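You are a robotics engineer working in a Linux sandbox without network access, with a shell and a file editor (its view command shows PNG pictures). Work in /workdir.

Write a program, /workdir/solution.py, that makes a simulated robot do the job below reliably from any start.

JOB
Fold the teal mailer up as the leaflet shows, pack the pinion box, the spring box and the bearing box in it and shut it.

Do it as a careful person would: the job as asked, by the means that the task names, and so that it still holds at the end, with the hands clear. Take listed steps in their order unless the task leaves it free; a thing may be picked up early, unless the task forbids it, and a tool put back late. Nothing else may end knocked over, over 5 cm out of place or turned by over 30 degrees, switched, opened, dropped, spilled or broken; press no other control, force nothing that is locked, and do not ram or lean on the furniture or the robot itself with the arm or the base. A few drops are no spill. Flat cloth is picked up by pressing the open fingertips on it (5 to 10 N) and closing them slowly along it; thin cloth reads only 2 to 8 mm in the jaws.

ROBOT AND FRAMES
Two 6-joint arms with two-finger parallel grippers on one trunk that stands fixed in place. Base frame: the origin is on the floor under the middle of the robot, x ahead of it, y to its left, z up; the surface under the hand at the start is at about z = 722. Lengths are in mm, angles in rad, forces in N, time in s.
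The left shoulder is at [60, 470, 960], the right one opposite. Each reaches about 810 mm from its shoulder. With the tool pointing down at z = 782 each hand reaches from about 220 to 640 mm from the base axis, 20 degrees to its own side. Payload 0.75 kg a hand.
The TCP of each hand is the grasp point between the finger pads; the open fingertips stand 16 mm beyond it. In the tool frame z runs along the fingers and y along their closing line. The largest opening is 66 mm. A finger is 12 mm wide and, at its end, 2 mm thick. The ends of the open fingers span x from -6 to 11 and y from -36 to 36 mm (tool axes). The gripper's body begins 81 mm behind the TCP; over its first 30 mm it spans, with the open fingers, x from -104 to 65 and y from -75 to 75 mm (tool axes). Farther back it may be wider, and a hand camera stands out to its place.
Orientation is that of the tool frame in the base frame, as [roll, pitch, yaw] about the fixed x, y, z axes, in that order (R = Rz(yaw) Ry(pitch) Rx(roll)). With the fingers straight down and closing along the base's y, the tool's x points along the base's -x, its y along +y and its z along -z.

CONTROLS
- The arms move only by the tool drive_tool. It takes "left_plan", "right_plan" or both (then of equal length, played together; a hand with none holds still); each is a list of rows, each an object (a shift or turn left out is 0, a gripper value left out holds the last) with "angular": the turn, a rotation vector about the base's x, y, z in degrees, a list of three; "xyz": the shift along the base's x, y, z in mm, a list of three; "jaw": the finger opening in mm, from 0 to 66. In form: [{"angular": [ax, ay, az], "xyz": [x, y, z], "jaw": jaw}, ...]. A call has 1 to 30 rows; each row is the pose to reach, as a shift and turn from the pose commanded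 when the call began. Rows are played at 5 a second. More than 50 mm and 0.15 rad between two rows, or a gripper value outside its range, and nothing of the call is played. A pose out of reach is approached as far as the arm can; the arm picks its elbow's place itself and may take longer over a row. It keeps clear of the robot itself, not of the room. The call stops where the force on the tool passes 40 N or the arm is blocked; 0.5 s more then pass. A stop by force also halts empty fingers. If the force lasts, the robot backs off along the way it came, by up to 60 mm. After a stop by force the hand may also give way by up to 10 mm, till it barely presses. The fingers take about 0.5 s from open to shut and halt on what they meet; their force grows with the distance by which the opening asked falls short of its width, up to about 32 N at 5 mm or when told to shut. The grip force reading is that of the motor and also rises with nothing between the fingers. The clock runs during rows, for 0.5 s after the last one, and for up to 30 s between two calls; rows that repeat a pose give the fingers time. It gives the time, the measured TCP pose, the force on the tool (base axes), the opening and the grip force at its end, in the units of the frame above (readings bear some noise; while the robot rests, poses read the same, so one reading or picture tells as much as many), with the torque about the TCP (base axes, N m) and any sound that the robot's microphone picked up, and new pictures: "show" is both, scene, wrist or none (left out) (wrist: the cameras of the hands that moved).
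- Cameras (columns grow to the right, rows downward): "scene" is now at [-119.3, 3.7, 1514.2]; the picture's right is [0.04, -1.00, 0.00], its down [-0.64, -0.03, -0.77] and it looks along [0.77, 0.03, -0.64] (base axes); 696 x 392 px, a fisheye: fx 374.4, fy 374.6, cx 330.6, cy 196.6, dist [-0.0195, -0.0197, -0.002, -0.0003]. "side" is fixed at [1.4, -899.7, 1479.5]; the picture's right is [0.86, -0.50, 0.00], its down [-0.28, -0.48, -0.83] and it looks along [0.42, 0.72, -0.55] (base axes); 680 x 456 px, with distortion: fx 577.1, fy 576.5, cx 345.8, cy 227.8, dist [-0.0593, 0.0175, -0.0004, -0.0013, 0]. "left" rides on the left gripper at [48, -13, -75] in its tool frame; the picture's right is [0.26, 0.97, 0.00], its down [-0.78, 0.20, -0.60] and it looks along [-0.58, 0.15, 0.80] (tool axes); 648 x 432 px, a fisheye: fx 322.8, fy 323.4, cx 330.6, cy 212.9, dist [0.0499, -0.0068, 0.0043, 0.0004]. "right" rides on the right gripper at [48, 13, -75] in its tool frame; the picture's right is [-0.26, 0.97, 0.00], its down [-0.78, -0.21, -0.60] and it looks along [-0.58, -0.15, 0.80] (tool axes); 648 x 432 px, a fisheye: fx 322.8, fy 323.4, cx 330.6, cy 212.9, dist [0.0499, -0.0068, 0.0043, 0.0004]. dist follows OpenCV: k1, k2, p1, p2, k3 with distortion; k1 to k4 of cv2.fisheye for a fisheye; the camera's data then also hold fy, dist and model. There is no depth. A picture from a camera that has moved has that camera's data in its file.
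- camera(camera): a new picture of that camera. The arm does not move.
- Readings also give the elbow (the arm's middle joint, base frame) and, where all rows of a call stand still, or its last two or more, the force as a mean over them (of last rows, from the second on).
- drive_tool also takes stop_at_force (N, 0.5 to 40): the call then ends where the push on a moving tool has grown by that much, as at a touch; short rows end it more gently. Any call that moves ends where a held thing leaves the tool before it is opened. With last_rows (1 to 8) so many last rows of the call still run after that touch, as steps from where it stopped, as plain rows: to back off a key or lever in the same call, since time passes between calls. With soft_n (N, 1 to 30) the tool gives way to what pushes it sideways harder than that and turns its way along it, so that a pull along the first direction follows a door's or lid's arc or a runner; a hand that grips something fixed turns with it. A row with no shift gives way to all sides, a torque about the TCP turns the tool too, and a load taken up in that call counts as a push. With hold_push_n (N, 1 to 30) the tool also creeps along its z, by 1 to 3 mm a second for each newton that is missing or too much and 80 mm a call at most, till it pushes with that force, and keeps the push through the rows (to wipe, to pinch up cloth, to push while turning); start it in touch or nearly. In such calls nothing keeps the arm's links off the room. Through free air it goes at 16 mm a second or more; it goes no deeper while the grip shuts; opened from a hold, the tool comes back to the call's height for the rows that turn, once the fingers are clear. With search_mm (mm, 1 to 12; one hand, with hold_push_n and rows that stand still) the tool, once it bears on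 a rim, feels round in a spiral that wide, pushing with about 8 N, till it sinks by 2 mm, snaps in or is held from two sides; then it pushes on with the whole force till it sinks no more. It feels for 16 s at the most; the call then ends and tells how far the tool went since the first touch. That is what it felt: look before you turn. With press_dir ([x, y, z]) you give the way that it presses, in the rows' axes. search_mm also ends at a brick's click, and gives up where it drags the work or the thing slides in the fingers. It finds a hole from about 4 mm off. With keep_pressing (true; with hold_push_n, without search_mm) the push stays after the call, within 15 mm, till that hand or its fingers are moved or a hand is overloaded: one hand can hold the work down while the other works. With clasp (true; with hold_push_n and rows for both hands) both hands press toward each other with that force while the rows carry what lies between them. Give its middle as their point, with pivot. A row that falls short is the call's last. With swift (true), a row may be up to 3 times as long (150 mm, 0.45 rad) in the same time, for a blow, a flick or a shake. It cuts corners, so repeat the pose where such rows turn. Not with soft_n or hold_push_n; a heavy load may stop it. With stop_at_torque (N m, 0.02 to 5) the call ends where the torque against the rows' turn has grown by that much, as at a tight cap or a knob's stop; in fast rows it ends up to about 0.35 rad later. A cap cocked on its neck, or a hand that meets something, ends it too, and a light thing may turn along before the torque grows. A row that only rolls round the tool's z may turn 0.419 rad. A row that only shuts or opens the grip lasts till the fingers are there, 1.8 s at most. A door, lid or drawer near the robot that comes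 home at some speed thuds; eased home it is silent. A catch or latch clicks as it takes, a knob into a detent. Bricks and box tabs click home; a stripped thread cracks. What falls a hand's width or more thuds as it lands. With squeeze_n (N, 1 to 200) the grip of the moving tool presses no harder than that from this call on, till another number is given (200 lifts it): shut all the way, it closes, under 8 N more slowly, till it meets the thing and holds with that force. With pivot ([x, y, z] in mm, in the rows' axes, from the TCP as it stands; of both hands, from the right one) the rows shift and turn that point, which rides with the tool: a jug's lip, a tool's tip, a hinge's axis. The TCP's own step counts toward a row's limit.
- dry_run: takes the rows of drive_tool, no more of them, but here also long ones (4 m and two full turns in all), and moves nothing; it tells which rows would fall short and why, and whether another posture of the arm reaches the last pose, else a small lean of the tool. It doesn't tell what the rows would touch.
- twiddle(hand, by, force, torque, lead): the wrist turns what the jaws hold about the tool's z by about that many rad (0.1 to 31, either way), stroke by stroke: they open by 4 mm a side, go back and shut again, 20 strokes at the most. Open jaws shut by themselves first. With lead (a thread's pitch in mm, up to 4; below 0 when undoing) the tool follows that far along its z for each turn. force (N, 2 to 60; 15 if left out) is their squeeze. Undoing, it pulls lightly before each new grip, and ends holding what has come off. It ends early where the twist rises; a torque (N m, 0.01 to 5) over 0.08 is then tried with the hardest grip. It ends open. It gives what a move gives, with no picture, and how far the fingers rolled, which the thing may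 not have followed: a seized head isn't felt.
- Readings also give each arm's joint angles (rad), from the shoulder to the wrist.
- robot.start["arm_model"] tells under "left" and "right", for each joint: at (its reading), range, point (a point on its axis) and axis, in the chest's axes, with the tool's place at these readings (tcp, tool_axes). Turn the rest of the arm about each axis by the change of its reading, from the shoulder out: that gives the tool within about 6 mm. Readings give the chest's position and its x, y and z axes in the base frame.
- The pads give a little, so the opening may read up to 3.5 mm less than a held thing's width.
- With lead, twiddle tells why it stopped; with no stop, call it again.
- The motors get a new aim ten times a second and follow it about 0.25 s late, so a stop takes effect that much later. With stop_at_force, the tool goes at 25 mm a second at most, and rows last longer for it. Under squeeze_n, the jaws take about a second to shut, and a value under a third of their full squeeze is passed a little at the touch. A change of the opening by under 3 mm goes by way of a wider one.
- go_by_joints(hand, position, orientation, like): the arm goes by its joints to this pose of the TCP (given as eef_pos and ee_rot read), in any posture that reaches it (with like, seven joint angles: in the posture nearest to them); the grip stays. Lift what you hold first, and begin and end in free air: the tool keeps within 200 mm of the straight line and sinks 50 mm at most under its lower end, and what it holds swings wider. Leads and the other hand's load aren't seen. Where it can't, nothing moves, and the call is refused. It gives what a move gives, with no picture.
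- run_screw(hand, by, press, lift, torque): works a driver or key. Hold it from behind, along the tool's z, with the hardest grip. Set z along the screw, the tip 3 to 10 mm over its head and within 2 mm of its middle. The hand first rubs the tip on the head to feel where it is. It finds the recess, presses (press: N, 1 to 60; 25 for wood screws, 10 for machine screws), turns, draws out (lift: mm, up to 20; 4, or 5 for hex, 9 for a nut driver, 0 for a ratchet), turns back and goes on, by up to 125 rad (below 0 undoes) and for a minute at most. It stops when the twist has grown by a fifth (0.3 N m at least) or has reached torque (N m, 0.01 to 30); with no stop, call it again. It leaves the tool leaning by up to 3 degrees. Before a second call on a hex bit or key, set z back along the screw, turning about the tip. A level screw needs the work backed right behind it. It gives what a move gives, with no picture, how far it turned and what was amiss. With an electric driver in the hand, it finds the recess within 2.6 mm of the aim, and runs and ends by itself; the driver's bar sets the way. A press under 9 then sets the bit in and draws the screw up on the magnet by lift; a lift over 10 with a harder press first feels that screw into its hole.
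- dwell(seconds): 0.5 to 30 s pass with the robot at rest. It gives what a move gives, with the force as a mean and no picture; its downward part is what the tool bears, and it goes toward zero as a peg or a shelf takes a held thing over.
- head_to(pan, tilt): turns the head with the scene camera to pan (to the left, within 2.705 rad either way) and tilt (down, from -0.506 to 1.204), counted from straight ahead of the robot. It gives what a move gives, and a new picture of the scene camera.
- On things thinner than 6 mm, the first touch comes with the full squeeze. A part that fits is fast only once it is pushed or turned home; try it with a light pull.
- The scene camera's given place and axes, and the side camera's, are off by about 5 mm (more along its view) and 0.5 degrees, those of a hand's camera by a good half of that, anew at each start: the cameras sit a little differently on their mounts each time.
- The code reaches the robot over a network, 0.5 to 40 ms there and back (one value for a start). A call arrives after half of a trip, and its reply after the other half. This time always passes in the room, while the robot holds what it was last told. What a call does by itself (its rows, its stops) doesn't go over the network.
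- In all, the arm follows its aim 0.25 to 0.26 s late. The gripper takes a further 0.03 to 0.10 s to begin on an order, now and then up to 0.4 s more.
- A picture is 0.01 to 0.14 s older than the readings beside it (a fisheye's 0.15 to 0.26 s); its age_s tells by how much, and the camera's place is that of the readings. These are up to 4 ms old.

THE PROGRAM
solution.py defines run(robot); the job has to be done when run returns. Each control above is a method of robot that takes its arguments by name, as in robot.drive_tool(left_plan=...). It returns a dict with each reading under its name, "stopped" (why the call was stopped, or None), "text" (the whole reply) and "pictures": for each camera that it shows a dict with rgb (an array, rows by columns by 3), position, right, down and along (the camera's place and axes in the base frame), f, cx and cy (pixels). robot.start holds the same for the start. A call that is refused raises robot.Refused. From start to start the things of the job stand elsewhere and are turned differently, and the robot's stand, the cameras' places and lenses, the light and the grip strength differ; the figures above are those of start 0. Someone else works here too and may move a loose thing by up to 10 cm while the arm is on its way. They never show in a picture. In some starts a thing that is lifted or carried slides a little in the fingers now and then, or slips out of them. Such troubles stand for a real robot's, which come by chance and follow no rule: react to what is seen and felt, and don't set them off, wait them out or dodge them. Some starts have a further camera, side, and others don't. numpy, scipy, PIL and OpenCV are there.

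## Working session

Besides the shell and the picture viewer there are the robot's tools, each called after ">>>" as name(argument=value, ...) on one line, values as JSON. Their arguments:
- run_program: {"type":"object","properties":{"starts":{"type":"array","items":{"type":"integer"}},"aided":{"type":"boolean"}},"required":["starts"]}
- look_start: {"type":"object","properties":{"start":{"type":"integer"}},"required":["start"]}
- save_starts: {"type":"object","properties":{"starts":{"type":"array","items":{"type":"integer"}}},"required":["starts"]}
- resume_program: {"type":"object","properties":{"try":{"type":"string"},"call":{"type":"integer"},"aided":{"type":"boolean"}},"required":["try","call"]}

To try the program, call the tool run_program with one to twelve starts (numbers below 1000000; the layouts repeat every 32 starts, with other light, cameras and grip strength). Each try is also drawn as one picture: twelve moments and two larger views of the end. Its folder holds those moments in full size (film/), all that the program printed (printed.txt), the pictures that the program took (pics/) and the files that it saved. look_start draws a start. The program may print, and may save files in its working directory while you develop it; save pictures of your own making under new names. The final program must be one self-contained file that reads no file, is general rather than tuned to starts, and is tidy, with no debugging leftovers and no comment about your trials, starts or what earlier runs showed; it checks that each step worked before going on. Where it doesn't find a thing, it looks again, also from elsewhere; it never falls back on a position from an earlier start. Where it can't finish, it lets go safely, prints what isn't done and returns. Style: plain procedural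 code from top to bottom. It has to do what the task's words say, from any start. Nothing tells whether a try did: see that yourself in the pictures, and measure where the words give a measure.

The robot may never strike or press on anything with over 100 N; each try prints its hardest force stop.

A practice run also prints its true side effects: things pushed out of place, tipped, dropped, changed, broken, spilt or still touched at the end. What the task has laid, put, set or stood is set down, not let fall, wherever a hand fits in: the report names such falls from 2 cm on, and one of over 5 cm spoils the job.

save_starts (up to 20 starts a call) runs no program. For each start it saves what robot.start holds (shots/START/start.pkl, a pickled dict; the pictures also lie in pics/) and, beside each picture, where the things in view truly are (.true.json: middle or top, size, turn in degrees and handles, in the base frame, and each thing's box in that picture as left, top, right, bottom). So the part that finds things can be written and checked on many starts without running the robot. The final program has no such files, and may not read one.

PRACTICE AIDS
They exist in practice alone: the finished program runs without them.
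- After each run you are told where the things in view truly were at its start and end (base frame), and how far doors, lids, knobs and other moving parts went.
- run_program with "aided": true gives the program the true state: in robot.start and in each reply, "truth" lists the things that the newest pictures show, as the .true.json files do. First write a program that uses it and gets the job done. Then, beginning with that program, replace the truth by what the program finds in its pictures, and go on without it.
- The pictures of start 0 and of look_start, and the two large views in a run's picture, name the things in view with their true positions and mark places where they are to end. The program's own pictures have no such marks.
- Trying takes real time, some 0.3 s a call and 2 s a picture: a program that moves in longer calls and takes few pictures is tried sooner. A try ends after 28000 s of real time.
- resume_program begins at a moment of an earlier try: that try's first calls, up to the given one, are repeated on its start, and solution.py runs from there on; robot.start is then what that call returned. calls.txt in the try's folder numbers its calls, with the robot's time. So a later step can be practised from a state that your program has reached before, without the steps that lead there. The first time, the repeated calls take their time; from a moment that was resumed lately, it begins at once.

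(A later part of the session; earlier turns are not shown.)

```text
truly, at the end (base frame, mm): teal mailer middle [382.0, 103.0, 723.0], turned -90.0 degrees; pinion box middle [383.0, 102.0, 733.0], turned 179.0 degrees; spring box middle [381.0, 104.0, 749.0], turned 180.0 degrees; bearing box middle [385.0, 102.0, 765.0], turned 179.0 degrees; teal mailer left wall top middle [382.0, 183.0, 784.0], turned to 93.2 degrees (shut 90.0, open 0.0); teal mailer left outer wall middle [382.0, 186.0, 754.0], turned to 89.6 degrees (shut 90.0, open 0.0); teal mailer left lid wing middle [383.0, 173.0, 760.0], turned to 94.2 degrees (shut 90.0, open 0.0); teal mailer left inner wall middle [382.0, 179.0, 754.0], turned to 86.1 degrees (shut 90.0, open 0.0); green club t-shirt middle [417.0, -344.0, 748.0], its own corners (two of the hem, then the upper outer ends) [[523.0, -395.0, 724.0], [429.0, -300.0, 724.0], [426.0, -331.0, 728.0], [461.0, -433.0, 723.0]], the middle of its top edge [351.0, -328.0, 726.0], 22% lying open; teal mailer lid middle [382.0, 103.0, 782.0], turned to 91.3 degrees (shut 90.0, open 0.0); order tray middle [439.0, -132.0, 728.0], turned -85.0 degrees; teal mailer front wall middle [330.0, 103.0, 754.0], turned to 88.3 degrees (shut 90.0, open 0.0); teal mailer tuck flap middle [333.0, 103.0, 753.0], turned to 88.2 degrees (shut 90.0, open 0.0); teal mailer back wall middle [433.0, 102.0, 754.0], turned to 91.1 degrees (shut 90.0, open 0.0); orange club t-shirt middle [412.0, 513.0, 747.0], its own corners (two of the hem, then the upper outer ends) [[307.0, 565.0, 724.0], [401.0, 470.0, 724.0], [404.0, 501.0, 728.0], [369.0, 602.0, 723.0]], the middle of its top edge [479.0, 498.0, 726.0], 22% lying open; teal mailer right wall top middle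 [382.0, 22.0, 784.0], turned to 94.7 degrees (shut 90.0, open 0.0)
truly, parts that move: teal mailer back wall turns from 90 (shut) to 0 (open) degrees: -0 at the start, -0.2 to 157.2 on the way, 91.1 at the end; teal mailer front wall turns from 90 (shut) to 0 (open) degrees: 0 at the start, 0 to 160.9 on the way, 88.3 at the end; teal mailer right outer wall turns from 90 (shut) to 0 (open) degrees: -0 at the start, -0.1 to 90.5 on the way, 89.6 at the end; teal mailer left outer wall turns from 90 (shut) to 0 (open) degrees: -0 at the start, -0.4 to 90.5 on the way, 89.6 at the end; teal mailer right back ear turns from 90 (shut) to 0 (open) degrees: 0 at the start, -65.6 to 146.4 on the way, 90.1 at the end; teal mailer left back ear turns from 90 (shut) to 0 (open) degrees: 0 at the start, -61.1 to 142.7 on the way, 89.4 at the end; teal mailer right front ear turns from 90 (shut) to 0 (open) degrees: -0 at the start, -76.8 to 157.2 on the way, 90.4 at the end; teal mailer left front ear turns from 90 (shut) to 0 (open) degrees: -0 at the start, -76.8 to 147.8 on the way, 89.4 at the end
MARK m17 call 548 t=986
real 1893 s, cpu 43 s

start 12: the program ran to its end; ended at 1034 s after 575 calls; force stops 0; side effects: none; picture: runs/074_start12/film.png
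truly, at the start (base frame, mm): teal mailer middle [305.0, 69.0, 723.0], turned -112.0 degrees; pinion box middle [343.0, -190.0, 734.0], turned -92.0 degrees; teal mailer inside top [308.0, 68.0, 725.0], turned -112.0 degrees; spring box middle [423.0, -193.0, 734.0], turned -92.0 degrees; bearing box middle [501.0, -195.0, 734.0], turned -92.0 degrees; teal mailer back wall middle [381.0, 38.0, 723.0], turned to -0.0 degrees (shut 90.0, open 0.0); teal mailer left back ear middle [418.0, 134.0, 723.0], turned to 0.0 degrees (shut 90.0, open 0.0); teal mailer right back ear middle [341.0, -56.0, 723.0], turned to 0.0 degrees (shut 90.0, open 0.0); teal mailer left outer wall middle [348.0, 175.0, 723.0], turned to -0.0 degrees (shut 90.0, open 0.0); green club t-shirt middle [367.0, -394.0, 748.0], its own corners (two of the hem, then the upper outer ends) [[473.0, -445.0, 724.0], [379.0, -350.0, 724.0], [376.0, -381.0, 728.0], [411.0, -483.0, 723.0]], the middle of its top edge [301.0, -378.0, 726.0], 22% lying open; teal mailer lid middle [455.0, 8.0, 723.0], turned to -0.0 degrees (shut 90.0, open 0.0); teal mailer front wall middle [229.0, 100.0, 723.0], turned to 0.0 degrees (shut 90.0, open 0.0); teal mailer right outer wall middle [262.0, -36.0, 723.0], turned to -0.0 degrees (shut 90.0, open 0.0); order tray middle [423.0, -193.0, 728.0], turned -92.0 degrees; teal mailer left wall top middle [360.0, 206.0, 723.0], turned to -0.0 degrees (shut 90.0, open 0.0); teal mailer left lid wing middle [491.0, 95.0, 723.0], turned to 0.0 degrees (shut 90.0, open 0.0)
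truly, at the end (base frame, mm): teal mailer middle [381.0, 101.0, 724.0], turned -89.0 degrees; pinion box middle [385.0, 106.0, 733.0], turned 180.0 degrees; teal mailer left wall top middle [379.0, 181.0, 784.0], turned to 92.6 degrees (shut 90.0, open 0.0); teal mailer left outer wall middle [379.0, 184.0, 754.0], turned to 89.6 degrees (shut 90.0, open 0.0); teal mailer left lid wing middle [381.0, 171.0, 760.0], turned to 95.3 degrees (shut 90.0, open 0.0); teal mailer left inner wall middle [379.0, 177.0, 755.0], turned to 86.7 degrees (shut 90.0, open 0.0); green club t-shirt middle [367.0, -394.0, 748.0], its own corners (two of the hem, then the upper outer ends) [[473.0, -445.0, 724.0], [379.0, -350.0, 724.0], [376.0, -381.0, 728.0], [411.0, -483.0, 723.0]], the middle of its top edge [301.0, -378.0, 726.0], 22% lying open; order tray middle [427.0, -188.0, 728.0], turned -92.0 degrees; teal mailer lid middle [381.0, 101.0, 782.0], turned to 91.1 degrees (shut 90.0, open 0.0); orange club t-shirt middle [364.0, 458.0, 745.0], its own corners (two of the hem, then the upper outer ends) [[256.0, 515.0, 724.0], [350.0, 420.0, 724.0], [355.0, 449.0, 726.0], [319.0, 552.0, 723.0]], the middle of its top edge [430.0, 447.0, 726.0], 23% lying open; teal mailer tuck flap middle [332.0, 100.0, 753.0], turned to 88.4 degrees (shut 90.0, open 0.0); teal mailer front wall middle [328.0, 100.0, 754.0], turned to 86.7 degrees (shut 90.0, open 0.0); teal mailer back wall middle [432.0, 102.0, 754.0], turned to 91.3 degrees (shut 90.0, open 0.0); teal mailer right wall top middle [383.0, 21.0, 784.0], turned to 95.0 degrees (shut 90.0, open 0.0); teal mailer right lid wing middle [384.0, 31.0, 760.0], turned to 96.0 degrees (shut 90.0, open 0.0); teal mailer right outer wall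 middle [383.0, 17.0, 754.0], turned to 89.6 degrees (shut 90.0, open 0.0)
truly, parts that move: teal mailer back wall turns from 90 (shut) to 0 (open) degrees: -0 at the start, -0.2 to 160.1 on the way, 91.3 at the end; teal mailer left back ear turns from 90 (shut) to 0 (open) degrees: 0 at the start, -67.7 to 149.7 on the way, 89.4 at the end; teal mailer right back ear turns from 90 (shut) to 0 (open) degrees: 0 at the start, -74.7 to 153.2 on the way, 90 at the end; teal mailer left outer wall turns from 90 (shut) to 0 (open) degrees: -0 at the start, -0.2 to 90.7 on the way, 89.6 at the end; teal mailer lid turns from 90 (shut) to 0 (open) degrees: -0 at the start, -25.6 to 91.5 on the way, 91.1 at the end; teal mailer front wall turns from 90 (shut) to 0 (open) degrees: 0 at the start, 0 to 151.5 on the way, 86.7 at the end; teal mailer right outer wall turns from 90 (shut) to 0 (open) degrees: -0 at the start, -0.2 to 90.4 on the way, 89.6 at the end; teal mailer left wall top turns from 90 (shut) to 0 (open) degrees: -0 at the start, -0 to 94.8 on the way, 92.6 at the end
MARK m17 call 575 t=1034
real 1951 s, cpu 44 s

start 15: the program ran to its end; ended at 1010 s after 563 calls; force stops 0; side effects: none; picture: runs/074_start15/film.png
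truly, at the start (base frame, mm): teal mailer middle [332.0, 115.0, 723.0], turned -97.0 degrees; pinion box middle [371.0, -190.0, 734.0], turned -85.0 degrees; teal mailer inside top [336.0, 115.0, 725.0], turned -97.0 degrees; spring box middle [451.0, -183.0, 734.0], turned -85.0 degrees; bearing box middle [529.0, -176.0, 734.0], turned -85.0 degrees; teal mailer left back ear middle [424.0, 207.0, 723.0], turned to 0.0 degrees (shut 90.0, open 0.0); teal mailer left outer wall middle [346.0, 228.0, 723.0], turned to -0.0 degrees (shut 90.0, open 0.0); teal mailer back wall middle [414.0, 106.0, 723.0], turned to -0.0 degrees (shut 90.0, open 0.0); teal mailer left wall top middle [350.0, 262.0, 723.0], turned to -0.0 degrees (shut 90.0, open 0.0); teal mailer left lid wing middle [505.0, 190.0, 723.0], turned to 0.0 degrees (shut 90.0, open 0.0); teal mailer left inner wall middle [354.0, 295.0, 723.0], turned to -0.0 degrees (shut 90.0, open 0.0); teal mailer left front ear middle [264.0, 226.0, 723.0], turned to -0.0 degrees (shut 90.0, open 0.0); teal mailer lid middle [494.0, 96.0, 723.0], turned to -0.0 degrees (shut 90.0, open 0.0); teal mailer front wall middle [251.0, 125.0, 723.0], turned to 0.0 degrees (shut 90.0, open 0.0); teal mailer right back ear middle [400.0, 4.0, 723.0], turned to 0.0 degrees (shut 90.0, open 0.0); teal mailer right outer wall middle [319.0, 2.0, 723.0], turned to -0.0 degrees (shut 90.0, open 0.0)
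truly, at the end (base frame, mm): teal mailer middle [391.0, 98.0, 724.0], turned -90.0 degrees; pinion box middle [394.0, 95.0, 733.0], turned 179.0 degrees; spring box middle [396.0, 98.0, 749.0], turned 179.0 degrees; bearing box middle [394.0, 97.0, 765.0], turned -179.0 degrees; teal mailer left wall top middle [391.0, 178.0, 784.0], turned to 92.8 degrees (shut 90.0, open 0.0); teal mailer left outer wall middle [391.0, 181.0, 754.0], turned to 89.6 degrees (shut 90.0, open 0.0); teal mailer left lid wing middle [392.0, 168.0, 760.0], turned to 95.8 degrees (shut 90.0, open 0.0); teal mailer left inner wall middle [391.0, 174.0, 755.0], turned to 86.5 degrees (shut 90.0, open 0.0); green club t-shirt middle [367.0, -394.0, 748.0], its own corners (two of the hem, then the upper outer ends) [[473.0, -445.0, 724.0], [379.0, -350.0, 724.0], [376.0, -381.0, 728.0], [411.0, -483.0, 723.0]], the middle of its top edge [301.0, -378.0, 726.0], 22% lying open; teal mailer lid middle [391.0, 98.0, 782.0], turned to 91.2 degrees (shut 90.0, open 0.0); order tray middle [451.0, -183.0, 728.0], turned -85.0 degrees; orange club t-shirt middle [364.0, 459.0, 745.0], its own corners (two of the hem, then the upper outer ends) [[256.0, 515.0, 724.0], [350.0, 420.0, 724.0], [355.0, 449.0, 727.0], [319.0, 552.0, 723.0]], the middle of its top edge [430.0, 446.0, 726.0], 22% lying open; teal mailer front wall middle [338.0, 98.0, 754.0], turned to 88.0 degrees (shut 90.0, open 0.0); teal mailer tuck flap middle [342.0, 98.0, 753.0], turned to 88.4 degrees (shut 90.0, open 0.0); teal mailer back wall middle [441.0, 98.0, 754.0], turned to 91.3 degrees (shut 90.0, open 0.0); teal mailer right wall top middle [391.0, 18.0, 784.0], turned to 94.9 degrees (shut 90.0, open 0.0)
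truly, parts that move: teal mailer left back ear turns from 90 (shut) to 0 (open) degrees: 0 at the start, -62 to 148.3 on the way, 89.4 at the end; teal mailer left outer wall turns from 90 (shut) to 0 (open) degrees: -0 at the start, -0.2 to 90.4 on the way, 89.6 at the end; teal mailer back wall turns from 90 (shut) to 0 (open) degrees: -0 at the start, -0.2 to 157.7 on the way, 91.3 at the end; teal mailer left wall top turns from 90 (shut) to 0 (open) degrees: -0 at the start, -0 to 99 on the way, 92.8 at the end; teal mailer left lid wing turns from 90 (shut) to 0 (open) degrees: 0 at the start, 0 to 161.2 on the way, 95.8 at the end; teal mailer left inner wall turns from 90 (shut) to 0 (open) degrees: -0 at the start, -0 to 110.4 on the way, 86.5 at the end; teal mailer left front ear turns from 90 (shut) to 0 (open) degrees: -0 at the start, -72.9 to 145.1 on the way, 89.4 at the end; teal mailer lid turns from 90 (shut) to 0 (open) degrees: -0 at the start, -20 to 91.5 on the way, 91.2 at the end
MARK m17 call 563 t=1010
real 1891 s, cpu 42 s

start 16: the program ran to its end; ended at 531 s after 342 calls; force stops 0; side effects: order tray was pushed out of place; picture: runs/074_start16/film.png
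truly, at the start (base frame, mm): teal mailer middle [292.0, 112.0, 723.0], turned -92.0 degrees; pinion box middle [548.0, -104.0, 734.0], turned 98.0 degrees; teal mailer inside top [296.0, 112.0, 725.0], turned -92.0 degrees; spring box middle [469.0, -115.0, 734.0], turned 98.0 degrees; bearing box middle [391.0, -126.0, 734.0], turned 98.0 degrees; order tray middle [469.0, -115.0, 728.0], turned 98.0 degrees; teal mailer right inner wall middle [286.0, -69.0, 723.0], turned to -0.0 degrees (shut 90.0, open 0.0); teal mailer left back ear middle [375.0, 212.0, 723.0], turned to 0.0 degrees (shut 90.0, open 0.0); teal mailer right wall top middle [287.0, -36.0, 723.0], turned to -0.0 degrees (shut 90.0, open 0.0); teal mailer right back ear middle [369.0, 7.0, 723.0], turned to 0.0 degrees (shut 90.0, open 0.0); teal mailer left outer wall middle [295.0, 226.0, 723.0], turned to -0.0 degrees (shut 90.0, open 0.0); teal mailer left lid wing middle [457.0, 201.0, 723.0], turned to 0.0 degrees (shut 90.0, open 0.0); teal mailer back wall middle [374.0, 110.0, 723.0], turned to -0.0 degrees (shut 90.0, open 0.0); teal mailer left wall top middle [296.0, 260.0, 723.0], turned to -0.0 degrees (shut 90.0, open 0.0); teal mailer right lid wing middle [451.0, 13.0, 723.0], turned to 0.0 degrees (shut 90.0, open 0.0); green club t-shirt middle [317.0, -343.0, 748.0], its own corners (two of the hem, then the upper outer ends) [[424.0, -395.0, 724.0], [329.0, -300.0, 724.0], [326.0, -331.0, 728.0], [361.0, -432.0, 723.0]], the middle of its top edge [251.0, -328.0, 726.0], 22% lying open
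truly, at the end (base frame, mm): teal mailer middle [393.0, 151.0, 723.0], turned -93.0 degrees; pinion box middle [627.0, -120.0, 734.0], turned 84.0 degrees; teal mailer inside top [397.0, 151.0, 725.0], turned -93.0 degrees; spring box middle [548.0, -111.0, 734.0], turned 84.0 degrees; bearing box middle [471.0, -103.0, 734.0], turned 84.0 degrees; teal mailer tuck flap middle [450.0, 148.0, 911.0], turned to 0.8 degrees (shut 90.0, open 0.0); teal mailer left lid wing middle [451.0, 242.0, 834.0], turned to -0.0 degrees (shut 90.0, open 0.0); teal mailer left inner wall middle [398.0, 244.0, 789.0], turned to 68.3 degrees (shut 90.0, open 0.0); teal mailer left wall top middle [399.0, 272.0, 775.0], turned to 39.5 degrees (shut 90.0, open 0.0); teal mailer lid middle [446.0, 148.0, 834.0], turned to -4.0 degrees (shut 90.0, open 0.0); teal mailer left front ear middle [367.0, 234.0, 753.0], turned to 85.6 degrees (shut 90.0, open 0.0); teal mailer left outer wall middle [398.0, 253.0, 748.0], turned to 51.7 degrees (shut 90.0, open 0.0); teal mailer left back ear middle [426.0, 230.0, 752.0], turned to 88.9 degrees (shut 90.0, open 0.0); green club t-shirt middle [317.0, -343.0, 748.0], its own corners (two of the hem, then the upper outer ends) [[424.0, -395.0, 724.0], [329.0, -300.0, 724.0], [326.0, -331.0, 728.0], [361.0, -432.0, 723.0]], the middle of its top edge [251.0, -328.0, 726.0], 22% lying open; teal mailer front wall middle [340.0, 154.0, 754.0], turned to 87.8 degrees (shut 90.0, open 0.0); teal mailer back wall middle [444.0, 148.0, 754.0], turned to 90.8 degrees (shut 90.0, open 0.0)
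truly, parts that move: teal mailer right inner wall turns from 90 (shut) to 0 (open) degrees: -0 at the start, -0 to 0.1 on the way, 0 at the end; teal mailer left back ear turns from 90 (shut) to 0 (open) degrees: 0 at the start, -62.5 to 151.3 on the way, 88.9 at the end; teal mailer right wall top turns from 90 (shut) to 0 (open) degrees: -0 at the start, -0.1 to 0.1 on the way, -0.1 at the end; teal mailer right back ear turns from 90 (shut) to 0 (open) degrees: 0 at the start, -67.8 to 0.4 on the way, -35 at the end; teal mailer left outer wall turns from 90 (shut) to 0 (open) degrees: -0 at the start, -0.2 to 90.4 on the way, 51.7 at the end; teal mailer left lid wing turns from 90 (shut) to 0 (open) degrees: 0 at the start, 0 to 0.1 on the way, -0 at the end; teal mailer back wall turns from 90 (shut) to 0 (open) degrees: -0 at the start, -0.2 to 158 on the way, 90.8 at the end; teal mailer left wall top turns from 90 (shut) to 0 (open) degrees: -0 at the start, -0.1 to 72.3 on the way, 39.5 at the end
Trying again: the side flap is curled too far to be rolled
Trying again: the side flap is curled too far to be rolled
Trouble with the left wall: the side wall does not latch
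TROUBLE gave up
MARK m5 call 267 t=416
real 1124 s, cpu 32 s

start 17: the program ran to its end; ended at 1000 s after 554 calls; force stops 0; side effects: none; picture: runs/074_start17/film.png
truly, at the start (base frame, mm): teal mailer middle [350.0, 112.0, 723.0], turned -118.0 degrees; pinion box middle [277.0, -179.0, 734.0], turned -86.0 degrees; teal mailer inside top [354.0, 110.0, 725.0], turned -118.0 degrees; spring box middle [356.0, -174.0, 734.0], turned -86.0 degrees; bearing box middle [434.0, -169.0, 734.0], turned -86.0 degrees; order tray middle [356.0, -174.0, 728.0], turned -86.0 degrees; teal mailer right lid wing middle [449.0, -47.0, 723.0], turned to 0.0 degrees (shut 90.0, open 0.0); teal mailer right back ear middle [373.0, -16.0, 723.0], turned to 0.0 degrees (shut 90.0, open 0.0); teal mailer right inner wall middle [265.0, -47.0, 723.0], turned to -0.0 degrees (shut 90.0, open 0.0); teal mailer right wall top middle [281.0, -18.0, 723.0], turned to -0.0 degrees (shut 90.0, open 0.0); green club t-shirt middle [367.0, -394.0, 748.0], its own corners (two of the hem, then the upper outer ends) [[473.0, -445.0, 724.0], [379.0, -350.0, 724.0], [376.0, -381.0, 728.0], [411.0, -483.0, 723.0]], the middle of its top edge [301.0, -378.0, 726.0], 22% lying open; teal mailer right outer wall middle [297.0, 12.0, 723.0], turned to -0.0 degrees (shut 90.0, open 0.0); teal mailer back wall middle [423.0, 74.0, 723.0], turned to -0.0 degrees (shut 90.0, open 0.0); teal mailer front wall middle [278.0, 151.0, 723.0], turned to 0.0 degrees (shut 90.0, open 0.0); teal mailer right front ear middle [231.0, 60.0, 723.0], turned to -0.0 degrees (shut 90.0, open 0.0); teal mailer lid middle [494.0, 36.0, 723.0], turned to -0.0 degrees (shut 90.0,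 open 0.0)
truly, at the end (base frame, mm): teal mailer middle [378.0, 101.0, 724.0], turned -87.0 degrees; pinion box middle [377.0, 100.0, 733.0], turned -178.0 degrees; teal mailer inside top [382.0, 101.0, 725.0], turned -87.0 degrees; spring box middle [386.0, 100.0, 749.0], turned -177.0 degrees; bearing box middle [388.0, 101.0, 765.0], turned -176.0 degrees; teal mailer left wall top middle [374.0, 181.0, 784.0], turned to 92.6 degrees (shut 90.0, open 0.0); teal mailer left lid wing middle [375.0, 172.0, 760.0], turned to 92.1 degrees (shut 90.0, open 0.0); teal mailer left outer wall middle [373.0, 185.0, 754.0], turned to 89.6 degrees (shut 90.0, open 0.0); teal mailer left inner wall middle [374.0, 177.0, 755.0], turned to 86.7 degrees (shut 90.0, open 0.0); order tray middle [356.0, -174.0, 728.0], turned -86.0 degrees; green club t-shirt middle [367.0, -394.0, 748.0], its own corners (two of the hem, then the upper outer ends) [[473.0, -445.0, 724.0], [379.0, -350.0, 724.0], [376.0, -381.0, 728.0], [411.0, -483.0, 723.0]], the middle of its top edge [301.0, -378.0, 726.0], 22% lying open; teal mailer lid middle [378.0, 101.0, 782.0], turned to 91.1 degrees (shut 90.0, open 0.0); orange club t-shirt middle [364.0, 457.0, 745.0], its own corners (two of the hem, then the upper outer ends) [[256.0, 515.0, 724.0], [351.0, 420.0, 724.0], [356.0, 448.0, 726.0], [319.0, 552.0, 723.0]], the middle of its top edge [431.0, 446.0, 726.0], 23% lying open; teal mailer tuck flap middle [329.0, 98.0, 753.0], turned to 88.5 degrees (shut 90.0, open 0.0); teal mailer front wall middle [325.0, 98.0, 754.0], turned to 87.3 degrees (shut 90.0, open 0.0); teal mailer back wall middle [429.0, 104.0, 754.0], turned to 91.3 degrees (shut 90.0, open 0.0)
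truly, parts that move: teal mailer right lid wing turns from 90 (shut) to 0 (open) degrees: 0 at the start, -24 to 160.6 on the way, 91.7 at the end; teal mailer right back ear turns from 90 (shut) to 0 (open) degrees: 0 at the start, -66.3 to 149.8 on the way, 89.4 at the end; teal mailer right inner wall turns from 90 (shut) to 0 (open) degrees: -0 at the start, -0 to 110.9 on the way, 84.4 at the end; teal mailer right wall top turns from 90 (shut) to 0 (open) degrees: -0 at the start, -0 to 99 on the way, 94.9 at the end; teal mailer right outer wall turns from 90 (shut) to 0 (open) degrees: -0 at the start, -0.3 to 90.4 on the way, 89.6 at the end; teal mailer back wall turns from 90 (shut) to 0 (open) degrees: -0 at the start, -0.1 to 157.5 on the way, 91.3 at the end; teal mailer front wall turns from 90 (shut) to 0 (open) degrees: 0 at the start, 0 to 159.4 on the way, 87.3 at the end; teal mailer right front ear turns from 90 (shut) to 0 (open) degrees: -0 at the start, -71.9 to 150.2 on the way, 89.4 at the end
MARK m17 call 554 t=1000
real 1891 s, cpu 40 s

start 18: the program ran to its end; ended at 514 s after 329 calls; force stops 0; side effects: none; picture: runs/074_start18/film.png
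truly, at the start (base frame, mm): teal mailer middle [306.0, 141.0, 723.0], turned -98.0 degrees; pinion box middle [403.0, -162.0, 734.0], turned -89.0 degrees; teal mailer inside top [310.0, 140.0, 725.0], turned -98.0 degrees; spring box middle [483.0, -162.0, 734.0], turned -89.0 degrees; bearing box middle [561.0, -161.0, 734.0], turned -89.0 degrees; teal mailer back wall middle [387.0, 129.0, 723.0], turned to -0.0 degrees (shut 90.0, open 0.0); teal mailer left back ear middle [399.0, 231.0, 723.0], turned to 0.0 degrees (shut 90.0, open 0.0); teal mailer lid middle [466.0, 118.0, 723.0], turned to -0.0 degrees (shut 90.0, open 0.0); teal mailer left lid wing middle [479.0, 212.0, 723.0], turned to 0.0 degrees (shut 90.0, open 0.0); teal mailer right back ear middle [371.0, 28.0, 723.0], turned to 0.0 degrees (shut 90.0, open 0.0); teal mailer left outer wall middle [321.0, 253.0, 723.0], turned to -0.0 degrees (shut 90.0, open 0.0); teal mailer right lid wing middle [454.0, 25.0, 723.0], turned to 0.0 degrees (shut 90.0, open 0.0); teal mailer left wall top middle [326.0, 287.0, 723.0], turned to -0.0 degrees (shut 90.0, open 0.0); order tray middle [483.0, -162.0, 728.0], turned -89.0 degrees; teal mailer tuck flap middle [542.0, 108.0, 723.0], turned to -0.0 degrees (shut 90.0, open 0.0); teal mailer right outer wall middle [290.0, 28.0, 723.0], turned to -0.0 degrees (shut 90.0, open 0.0)
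truly, at the end (base frame, mm): teal mailer middle [396.0, 109.0, 723.0], turned -90.0 degrees; pinion box middle [403.0, -162.0, 734.0], turned -89.0 degrees; teal mailer inside top [400.0, 109.0, 725.0], turned -90.0 degrees; spring box middle [483.0, -162.0, 734.0], turned -89.0 degrees; bearing box middle [561.0, -161.0, 734.0], turned -89.0 degrees; teal mailer left lid wing middle [449.0, 203.0, 834.0], turned to -0.2 degrees (shut 90.0, open 0.0); teal mailer tuck flap middle [453.0, 109.0, 911.0], turned to 1.0 degrees (shut 90.0, open 0.0); teal mailer left inner wall middle [396.0, 202.0, 789.0], turned to 67.5 degrees (shut 90.0, open 0.0); teal mailer left wall top middle [396.0, 230.0, 775.0], turned to 39.4 degrees (shut 90.0, open 0.0); teal mailer lid middle [449.0, 109.0, 834.0], turned to -4.0 degrees (shut 90.0, open 0.0); teal mailer left front ear middle [366.0, 189.0, 753.0], turned to 89.5 degrees (shut 90.0, open 0.0); teal mailer left outer wall middle [396.0, 211.0, 748.0], turned to 51.4 degrees (shut 90.0, open 0.0); teal mailer left back ear middle [424.0, 190.0, 752.0], turned to 87.1 degrees (shut 90.0, open 0.0); green club t-shirt middle [367.0, -394.0, 748.0], its own corners (two of the hem, then the upper outer ends) [[473.0, -445.0, 724.0], [379.0, -350.0, 724.0], [376.0, -381.0, 728.0], [411.0, -483.0, 723.0]], the middle of its top edge [301.0, -378.0, 726.0], 22% lying open; orange club t-shirt middle [364.0, 460.0, 745.0], its own corners (two of the hem, then the upper outer ends) [[257.0, 515.0, 724.0], [350.0, 420.0, 724.0], [355.0, 449.0, 728.0], [319.0, 552.0, 723.0]], the middle of its top edge [429.0, 448.0, 726.0], 22% lying open; teal mailer front wall middle [344.0, 109.0, 754.0], turned to 88.2 degrees (shut 90.0, open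 0.0)
truly, parts that move: teal mailer back wall turns from 90 (shut) to 0 (open) degrees: -0 at the start, -0.2 to 157.1 on the way, 91 at the end; teal mailer left back ear turns from 90 (shut) to 0 (open) degrees: 0 at the start, -60.8 to 145.6 on the way, 87.1 at the end; teal mailer lid turns from 90 (shut) to 0 (open) degrees: -0 at the start, -19 to 8.5 on the way, -4 at the end; teal mailer left lid wing turns from 90 (shut) to 0 (open) degrees: 0 at the start, -0.2 to 0.2 on the way, -0.2 at the end; teal mailer right back ear turns from 90 (shut) to 0 (open) degrees: 0 at the start, -64.9 to 0.6 on the way, -31.5 at the end; teal mailer left outer wall turns from 90 (shut) to 0 (open) degrees: -0 at the start, -0.2 to 90.6 on the way, 51.4 at the end; teal mailer right lid wing turns from 90 (shut) to 0 (open) degrees: 0 at the start, -22.2 to 0.6 on the way, -8.4 at the end; teal mailer left wall top turns from 90 (shut) to 0 (open) degrees: -0 at the start, -0 to 72.8 on the way, 39.4 at the end
Trying again: the side flap is curled too far to be rolled
Trying again: the side flap is curled too far to be rolled
Trouble with the left wall: the side wall does not latch
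TROUBLE gave up
MARK m5 call 255 t=398
real 1099 s, cpu 31 s

start 19: the program ran to its end; ended at 1036 s after 574 calls; force stops 0; side effects: none; picture: runs/074_start19/film.png
truly, at the start (base frame, mm): teal mailer middle [316.0, 97.0, 723.0], turned -80.0 degrees; pinion box middle [286.0, -186.0, 734.0], turned -80.0 degrees; teal mailer inside top [320.0, 98.0, 725.0], turned -80.0 degrees; spring box middle [365.0, -172.0, 734.0], turned -80.0 degrees; bearing box middle [442.0, -159.0, 734.0], turned -80.0 degrees; teal mailer back wall middle [397.0, 112.0, 723.0], turned to -0.0 degrees (shut 90.0, open 0.0); teal mailer right outer wall middle [336.0, -15.0, 723.0], turned to -0.0 degrees (shut 90.0, open 0.0); teal mailer right back ear middle [414.0, 11.0, 723.0], turned to 0.0 degrees (shut 90.0, open 0.0); teal mailer front wall middle [236.0, 83.0, 723.0], turned to 0.0 degrees (shut 90.0, open 0.0); teal mailer right wall top middle [342.0, -48.0, 723.0], turned to -0.0 degrees (shut 90.0, open 0.0); teal mailer right front ear middle [255.0, -18.0, 723.0], turned to -0.0 degrees (shut 90.0, open 0.0); teal mailer left back ear middle [377.0, 212.0, 723.0], turned to 0.0 degrees (shut 90.0, open 0.0); teal mailer left outer wall middle [296.0, 209.0, 723.0], turned to -0.0 degrees (shut 90.0, open 0.0); teal mailer lid middle [476.0, 126.0, 723.0], turned to -0.0 degrees (shut 90.0, open 0.0); teal mailer right lid wing middle [493.0, 33.0, 723.0], turned to 0.0 degrees (shut 90.0, open 0.0); teal mailer left front ear middle [219.0, 184.0, 723.0], turned to -0.0 degrees (shut 90.0, open 0.0)
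truly, at the end (base frame, mm): teal mailer middle [381.0, 94.0, 724.0], turned -91.0 degrees; pinion box middle [381.0, 96.0, 733.0], turned -180.0 degrees; teal mailer inside top [385.0, 94.0, 725.0], turned -91.0 degrees; spring box middle [384.0, 96.0, 749.0], turned 180.0 degrees; bearing box middle [385.0, 97.0, 765.0], turned 179.0 degrees; teal mailer left wall top middle [381.0, 175.0, 784.0], turned to 92.7 degrees (shut 90.0, open 0.0); teal mailer left outer wall middle [382.0, 178.0, 754.0], turned to 89.5 degrees (shut 90.0, open 0.0); teal mailer left lid wing middle [384.0, 165.0, 760.0], turned to 94.1 degrees (shut 90.0, open 0.0); teal mailer left inner wall middle [381.0, 171.0, 755.0], turned to 86.7 degrees (shut 90.0, open 0.0); order tray middle [363.0, -172.0, 728.0], turned -80.0 degrees; green club t-shirt middle [317.0, -394.0, 748.0], its own corners (two of the hem, then the upper outer ends) [[423.0, -445.0, 724.0], [329.0, -350.0, 724.0], [326.0, -381.0, 728.0], [361.0, -483.0, 723.0]], the middle of its top edge [251.0, -378.0, 726.0], 22% lying open; teal mailer lid middle [382.0, 94.0, 782.0], turned to 92.5 degrees (shut 90.0, open 0.0); orange club t-shirt middle [315.0, 460.0, 746.0], its own corners (two of the hem, then the upper outer ends) [[207.0, 515.0, 724.0], [301.0, 420.0, 724.0], [305.0, 449.0, 727.0], [269.0, 552.0, 723.0]], the middle of its top edge [379.0, 448.0, 726.0], 22% lying open; teal mailer tuck flap middle [332.0, 95.0, 753.0], turned to 86.9 degrees (shut 90.0, open 0.0); teal mailer front wall middle [328.0, 95.0, 754.0], turned to 87.5 degrees (shut 90.0, open 0.0); teal mailer back wall middle [432.0, 94.0, 754.0], turned to 89.9 degrees (shut 90.0, open 0.0)
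truly, parts that move: teal mailer back wall turns from 90 (shut) to 0 (open) degrees: -0 at the start, -0.1 to 156.2 on the way, 89.9 at the end; teal mailer right outer wall turns from 90 (shut) to 0 (open) degrees: -0 at the start, -0.2 to 90.4 on the way, 89.6 at the end; teal mailer right back ear turns from 90 (shut) to 0 (open) degrees: 0 at the start, -62.1 to 149.3 on the way, 89.7 at the end; teal mailer front wall turns from 90 (shut) to 0 (open) degrees: 0 at the start, 0 to 153.4 on the way, 87.5 at the end; teal mailer right wall top turns from 90 (shut) to 0 (open) degrees: -0 at the start, -0.5 to 98.8 on the way, 94.9 at the end; teal mailer right front ear turns from 90 (shut) to 0 (open) degrees: -0 at the start, -63.3 to 154.5 on the way, 90.1 at the end; teal mailer left back ear turns from 90 (shut) to 0 (open) degrees: 0 at the start, -57.4 to 150.9 on the way, 89.4 at the end; teal mailer left outer wall turns from 90 (shut) to 0 (open) degrees: -0 at the start, -0.2 to 91.4 on the way, 89.5 at the end
MARK m17 call 574 t=1036
real 1976 s, cpu 43 s

start 22: the program ran to its end; ended at 1009 s after 562 calls; force stops 0; side effects: none; picture: runs/074_start22/film.png
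truly, at the start (base frame, mm): teal mailer middle [356.0, 156.0, 723.0], turned -92.0 degrees; pinion box middle [379.0, -190.0, 734.0], turned -84.0 degrees; teal mailer inside top [360.0, 156.0, 725.0], turned -92.0 degrees; spring box middle [459.0, -182.0, 734.0], turned -84.0 degrees; bearing box middle [537.0, -174.0, 734.0], turned -84.0 degrees; teal mailer front wall middle [274.0, 158.0, 723.0], turned to 0.0 degrees (shut 90.0, open 0.0); teal mailer right front ear middle [272.0, 56.0, 723.0], turned to -0.0 degrees (shut 90.0, open 0.0); teal mailer right outer wall middle [353.0, 42.0, 723.0], turned to -0.0 degrees (shut 90.0, open 0.0); teal mailer left front ear middle [279.0, 261.0, 723.0], turned to -0.0 degrees (shut 90.0, open 0.0); teal mailer back wall middle [438.0, 153.0, 723.0], turned to -0.0 degrees (shut 90.0, open 0.0); teal mailer left outer wall middle [359.0, 270.0, 723.0], turned to -0.0 degrees (shut 90.0, open 0.0); teal mailer right inner wall middle [351.0, -25.0, 723.0], turned to 0.0 degrees (shut 90.0, open 0.0); order tray middle [459.0, -182.0, 728.0], turned -84.0 degrees; teal mailer right wall top middle [352.0, 8.0, 723.0], turned to 0.0 degrees (shut 90.0, open 0.0); teal mailer right back ear middle [433.0, 51.0, 723.0], turned to 0.0 degrees (shut 90.0, open 0.0); teal mailer left wall top middle [360.0, 304.0, 723.0], turned to -0.0 degrees (shut 90.0, open 0.0)
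truly, at the end (base frame, mm): teal mailer middle [388.0, 97.0, 724.0], turned -89.0 degrees; pinion box middle [390.0, 97.0, 733.0], turned -179.0 degrees; spring box middle [389.0, 98.0, 749.0], turned -179.0 degrees; teal mailer left wall top middle [386.0, 177.0, 784.0], turned to 92.5 degrees (shut 90.0, open 0.0); teal mailer left outer wall middle [386.0, 180.0, 754.0], turned to 89.6 degrees (shut 90.0, open 0.0); teal mailer left lid wing middle [388.0, 167.0, 760.0], turned to 95.4 degrees (shut 90.0, open 0.0); teal mailer left inner wall middle [386.0, 173.0, 755.0], turned to 86.8 degrees (shut 90.0, open 0.0); green club t-shirt middle [367.0, -394.0, 748.0], its own corners (two of the hem, then the upper outer ends) [[473.0, -445.0, 724.0], [379.0, -350.0, 724.0], [376.0, -381.0, 728.0], [411.0, -483.0, 723.0]], the middle of its top edge [301.0, -378.0, 726.0], 22% lying open; teal mailer lid middle [389.0, 97.0, 782.0], turned to 91.8 degrees (shut 90.0, open 0.0); order tray middle [459.0, -182.0, 728.0], turned -84.0 degrees; orange club t-shirt middle [364.0, 458.0, 745.0], its own corners (two of the hem, then the upper outer ends) [[256.0, 515.0, 724.0], [350.0, 420.0, 724.0], [355.0, 449.0, 726.0], [319.0, 552.0, 723.0]], the middle of its top edge [430.0, 447.0, 726.0], 23% lying open; teal mailer front wall middle [336.0, 96.0, 754.0], turned to 89.1 degrees (shut 90.0, open 0.0); teal mailer tuck flap middle [339.0, 96.0, 753.0], turned to 87.7 degrees (shut 90.0, open 0.0); teal mailer back wall middle [439.0, 98.0, 754.0], turned to 90.6 degrees (shut 90.0, open 0.0); teal mailer right wall top middle [389.0, 17.0, 784.0], turned to 94.9 degrees (shut 90.0, open 0.0); teal mailer right outer wall middle [389.0, 13.0, 754.0], turned to 89.6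 degrees (shut 90.0, open 0.0)
truly, parts that move: teal mailer front wall turns from 90 (shut) to 0 (open) degrees: 0 at the start, 0 to 160.7 on the way, 89.1 at the end; teal mailer right front ear turns from 90 (shut) to 0 (open) degrees: -0 at the start, -76.3 to 154.4 on the way, 89.5 at the end; teal mailer right outer wall turns from 90 (shut) to 0 (open) degrees: -0 at the start, -0.4 to 90.4 on the way, 89.6 at the end; teal mailer left front ear turns from 90 (shut) to 0 (open) degrees: -0 at the start, -76.3 to 153.6 on the way, 89.4 at the end; teal mailer back wall turns from 90 (shut) to 0 (open) degrees: -0 at the start, -0.2 to 157.4 on the way, 90.6 at the end; teal mailer left outer wall turns from 90 (shut) to 0 (open) degrees: -0 at the start, -0.2 to 90.7 on the way, 89.6 at the end; teal mailer right inner wall turns from 90 (shut) to 0 (open) degrees: 0 at the start, -0.1 to 110.2 on the way, 84.4 at the end; teal mailer right wall top turns from 90 (shut) to 0 (open) degrees: 0 at the start, 0 to 98.9 on the way, 94.9 at the end
MARK m17 call 562 t=1009
real 2039 s, cpu 44 s
```

```bash
cd /workdir
for s in 16 18; do echo "#### $s"; sed -n '/== 2/,/back=.*LBE=.*RW/p' runs/074_start$s/log.txt | grep -E "clamped|rolled|LI=" | cut -c1-120; sed -n '/== 6/,$p' runs/074_start$s/log.txt | head -20| cut -c1-160; done; echo; sed -n '/== 1 /,/== 2/p;/== 3/,/== 4/p' runs/074_start16/log.txt | cut -c1-130
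```

```text
#### 16
   86 clamped [ 30 179   3] F [-3  7 24] j61  box(-0,-1,1)
   87 rolled [ 30 174  21] F [-2  6 18] j59 LT=5 LI=32 box(-0,-1,1)
  92 look sl (322,139,16) s0.97 err [ 0.3  1.3 -0.5] LI=10/10 | LT=-0 LI=10
   126 clamped [76 99  3] F [-5  7 22] j55 back=-0 box(-1,0,0)
   127 rolled [76 96 18] F [-4  5 19] j47 LBE=51 box(-1,0,0)
== 6 the left wall
   272 scooped [-12 164  62] F [ 8  1 -7] j66 LFE=86 LO=12 LT=5 LI=18 box(1,-2,0)
   274 curled [-13   9  83] F [-9  2  4] j66 LFE=90 LO=90 LT=57 LI=47 box(1,-2,0)
  281 look sl (389,156,-2) s0.87 err [-0.3  1.5  0. ] LO=46/nan | LFE=86 LI=21
   283 front squared [-54  18  45] F [-9  8  5] j0 front=93 LO=45 LT=26 box(0,-1,-0)
   285 back squared [ 61  18 200] F [12 -8  0] j0 back=93 box(0,-1,-0)
  290 look sl (388,156,-2) s0.90 err [-1.   1.6 -0. ] front=86/91 back=90/93 | 
   293 upright [-11  96  80] F [-7  6  3] j66 front=90 LFE=89 LO=89 LT=34 LI=24 box(1,-2,0)
   294 die [-11  69  55] F [-5  6  4] j60 LT=62 LI=40 box(1,-2,0)
   295 down [-10  70  21] F [-4  5  7] j31 LT=72 LI=82 box(1,-2,0)
   297 pinched [-10  81  20] F [10 -6 -3] j9 LT=69 LI=111 box(1,-2,0)
   298 dragged [-8 80 12] F [-7  4 15] j9  box(1,-2,0)
   300 pinched [-13  81  17] F [ 7 -7 -5] j8 LT=65 LI=115 box(1,-2,0)
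   301 dragged [-11  81  12] F [-8  6 16] j9  box(1,-2,0)
   303 pinched [-13  80  19] F [ 7 -6 -2] j8  box(1,-2,0)
   304 dragged [-10  81  11] F [-9  5 15] j9  box(1,-2,0)
  311 look sl (389,156,-2) s0.71 err [-0.2  1.  -0.1] LO=49/nan | LFE=86 LO=53 LT=40 LI=68
  315 look sl (389,156,-2) s0.87 err [-0.5  0.8 -0.2] LT=37/nan LI=77/nan | 
Trying again: the side flap is curled too far to be rolled
  319 look sl (389,156,-2) s0.86 err [-0.4  0.8 -0.2] LO=49/nan | 
#### 18
   87 clamped [ 31 179   2] F [-2  7 23] j62  box(-1,-1,-0)
   88 rolled [ 31 173  20] F [-2  6 22] j61 LT=6 LI=31 box(1,-1,1)
  93 look sl (330,102,19) s0.88 err [-0.   0.9 -0.6] LI=11/10 | LT=0 LI=10
   126 clamped [ 78 100   2] F [-4  9 22] j55 back=-0 box(-2,0,-0)
   127 rolled [78 95 19] F [-2  7 22] j49 LBE=52 box(-2,0,-0)
== 6 the left wall
   258 scooped [-13 166  59] F [ 8  0 -7] j66 LO=11 LT=5 LI=17 box(0,-1,-0)
   260 curled [-13  11  81] F [-8  5  4] j66 LFE=94 LO=91 LT=68 LI=38 box(0,-1,-0)
  267 look sl (391,107,0) s0.83 err [0.  0.  0.3] LO=45/nan | LFE=90 LI=15
   269 front squared [-54  19  44] F [-9 10  5] j0 front=93 LO=46 LT=32 box(-0,-0,-0)
   271 back squared [ 60  21 197] F [ 11 -11   1] j0 front=89 back=93 box(-0,-0,-0)
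  276 look sl (391,107,0) s0.84 err [0.  0.2 0.4] front=87/89 back=91/92 LFE=85/90 LBE=83/88 | 
   279 upright [-9 96 83] F [-6  7  2] j66 LO=86 LT=40 box(-0,-0,-0)
   280 die [-10  69  57] F [-5  7  4] j60 LBE=90 LO=90 LT=67 LI=31 box(-0,-0,-0)
   281 down [-8 71 22] F [-1  4  5] j30 LT=73 LI=82 box(-0,-0,-0)
   NOTE 282 stopped in row 3 (left hand): the held thing left the tool; the commanded pose is now the measured one
   284 pinched [-12  82  18] F [ 6 -6 -1] j8 LT=69 LI=111 box(-0,-0,-0)
   285 dragged [-10  81  16] F [-10  11  24] j9  box(-0,-0,-0)
   287 pinched [-11  81  16] F [ 8 -9 -1] j8  box(-0,-1,-0)
   288 dragged [-10  81  10] F [-6  6 14] j9  box(-0,-0,-0)
   290 pinched [-12  82  16] F [ 5 -7 -3] j8 LT=66 box(-0,-1,-0)
   291 dragged [-9 81 11] F [-6  6 13] j9  box(-0,-0,-0)
  298 look sl (392,107,0) s0.71 err [ 0.8 -0.1  0.3] LO=49/nan | LO=56 LT=39 LI=68
  302 look sl (392,107,0) s0.83 err [ 0.5 -0.3  0.2] LT=33/nan LI=81/nan | 
Trying again: the side flap is curled too far to be rolled

== 1 laying the blank out
  54 look sl (288,115,-1) s0.96 err [ 0.3 -0.7  0.3]  | 
   58 clamped [78 99  3] F [-1  3 22] j58  box(-0,1,-0)
   59 rolled [78 94 21] F [-2  6 16] j47 LBE=49 box(-0,-0,-0)
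  64 look sl (289,109,-1) s0.94 err [ 1.3 -0.2  0.2] LBE=20/21 | LBE=21
  68 look sl (289,109,-1) s0.95 err [1.2 0.  0. ]  | 
   71 ear held [ 82 103   5] F [-3  2  3] j53  box(-0,-0,-0)
   72 carried [ 79 102   9] F [ 4 -8 -7] j53  box(-8,2,-3)
  77 look slr (321,145,17) s0.93 err [-0.2  0.9 -0.8]  | 
MARK m1 call 77 t=113
== 2 the back wall
== 3 moving the mailer up
  172 look sl (323,136,15) s0.90 err [-0.1 -0.4 -0.4]  | 
   174 tuck held [ 52  34 194] F [-4  8  0] j2  box(1,0,0)
  181 look slr (380,154,-0) s0.93 err [-0.6  1.1 -0. ]  | back=89
MARK m3 call 181 t=262
== 4 the front wall
```

```bash
cd /workdir; for d in runs/074_start*/; do echo -n "$(basename $d) "; grep -E "LI=[0-9]+/|curled|upright| die | down " $d/log.txt | grep -v "RT=\|RI=\|RO=" | sed -E 's/.*(curled|upright|die|down) (\[[^]]*\]) F \[[^]]*\] j[0-9]+/\1\2/; s/.*look.*(LI=[0-9]+\/[0-9nan]+).*/\1/; s/L[FB]E=[0-9]+ //g; s/ +/ /g' | head -6 | tr '\n' '|'; echo; done
```

```text
074_start1 LI=12/12|curled[-13 10 80] LO=90 LT=67 LI=39 box(-2,-1,-0)|upright[-11 95 80] LO=86 LT=42 box(-2,-1,-0)|die[-12 68 56] LO=90 LT=67 LI=33 box(-2,-1,-0)|down[-11 68 20] LT=99 LI=55 box(-2,-1,-0)|
074_start12 LI=11/10|curled[-13 10 82] LO=91 LT=62 LI=42 box(-1,1,-1)|upright[-10 97 82] LO=88 LT=36 box(0,2,-1)|die[-10 70 58] LT=63 LI=34 box(0,2,-1)|down[-9 72 22] LT=93 LI=60 box(0,2,-1)|
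074_start15 LI=11/10|curled[-14 11 83] LO=90 LT=71 LI=31 box(0,-1,0)|upright[-11 95 81] LO=88 LT=41 box(0,-0,0)|die[-12 67 57] LT=71 LI=28 box(0,-0,0)|down[-11 69 23] LT=99 LI=52 box(0,-0,0)|
074_start16 LI=10/10|curled[-13 9 83] LO=90 LT=57 LI=47 box(1,-2,0)|upright[-11 96 80] front=90 LO=89 LT=34 LI=24 box(1,-2,0)|die[-11 69 55] LT=62 LI=40 box(1,-2,0)|down[-10 70 21] LT=72 LI=82 box(1,-2,0)|LI=77/nan|
074_start17 LI=11/11|curled[-14 11 82] LO=91 LT=62 LI=44 box(0,-1,-0)|upright[-12 97 79] LO=88 LT=36 LI=22 box(0,-0,-0)|die[-13 71 54] LT=65 LI=38 box(0,-0,-0)|down[-12 71 17] LT=99 LI=57 box(0,-0,-0)|
074_start18 LI=11/10|curled[-13 11 81] LO=91 LT=68 LI=38 box(0,-1,-0)|upright[-9 96 83] LO=86 LT=40 box(-0,-0,-0)|die[-10 69 57] LO=90 LT=67 LI=31 box(-0,-0,-0)|down[-8 71 22] LT=73 LI=82 box(-0,-0,-0)|LI=81/nan|
074_start19 LI=11/11|curled[-11 11 85] LO=91 LT=64 LI=36 box(1,-1,1)|upright[-8 92 82] LO=90 LT=38 box(1,1,0)|die[-7 66 57] LT=69 LI=30 box(1,1,0)|down[-12 71 20] LT=98 LI=57 box(1,0,0)|
074_start20 LI=6/5|curled[-14 11 81] LO=90 LT=58 LI=48 box(-2,-4,1)|upright[-13 97 78] LO=87 LT=35 LI=25 box(-2,-3,0)|die[-13 70 53] LO=90 LT=64 LI=41 box(-2,-3,0)|down[-12 71 17] LT=93 LI=68 box(-2,-4,0)|upright[ -9 -93 79] box(3,2,0)|
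074_start22 LI=10/11|curled[-16 12 82] LO=91 LT=63 LI=41 box(1,-1,1)|upright[-12 96 78] LO=90 LT=37 box(1,1,0)|die[-12 70 54] LT=66 LI=37 box(1,1,0)|down[-11 72 19] LT=99 LI=55 box(1,1,0)|
074_start5 LI=12/12|curled[-12 10 83] LO=90 LT=68 LI=38 box(-0,-1,-0)|upright[-9 98 80] LO=86 LT=40 box(-0,-1,-0)|die[-9 70 55] LO=90 LT=68 LI=34 box(-0,-1,-0)|down[-7 68 19] LT=98 LI=55 box(-0,-1,-0)|
```

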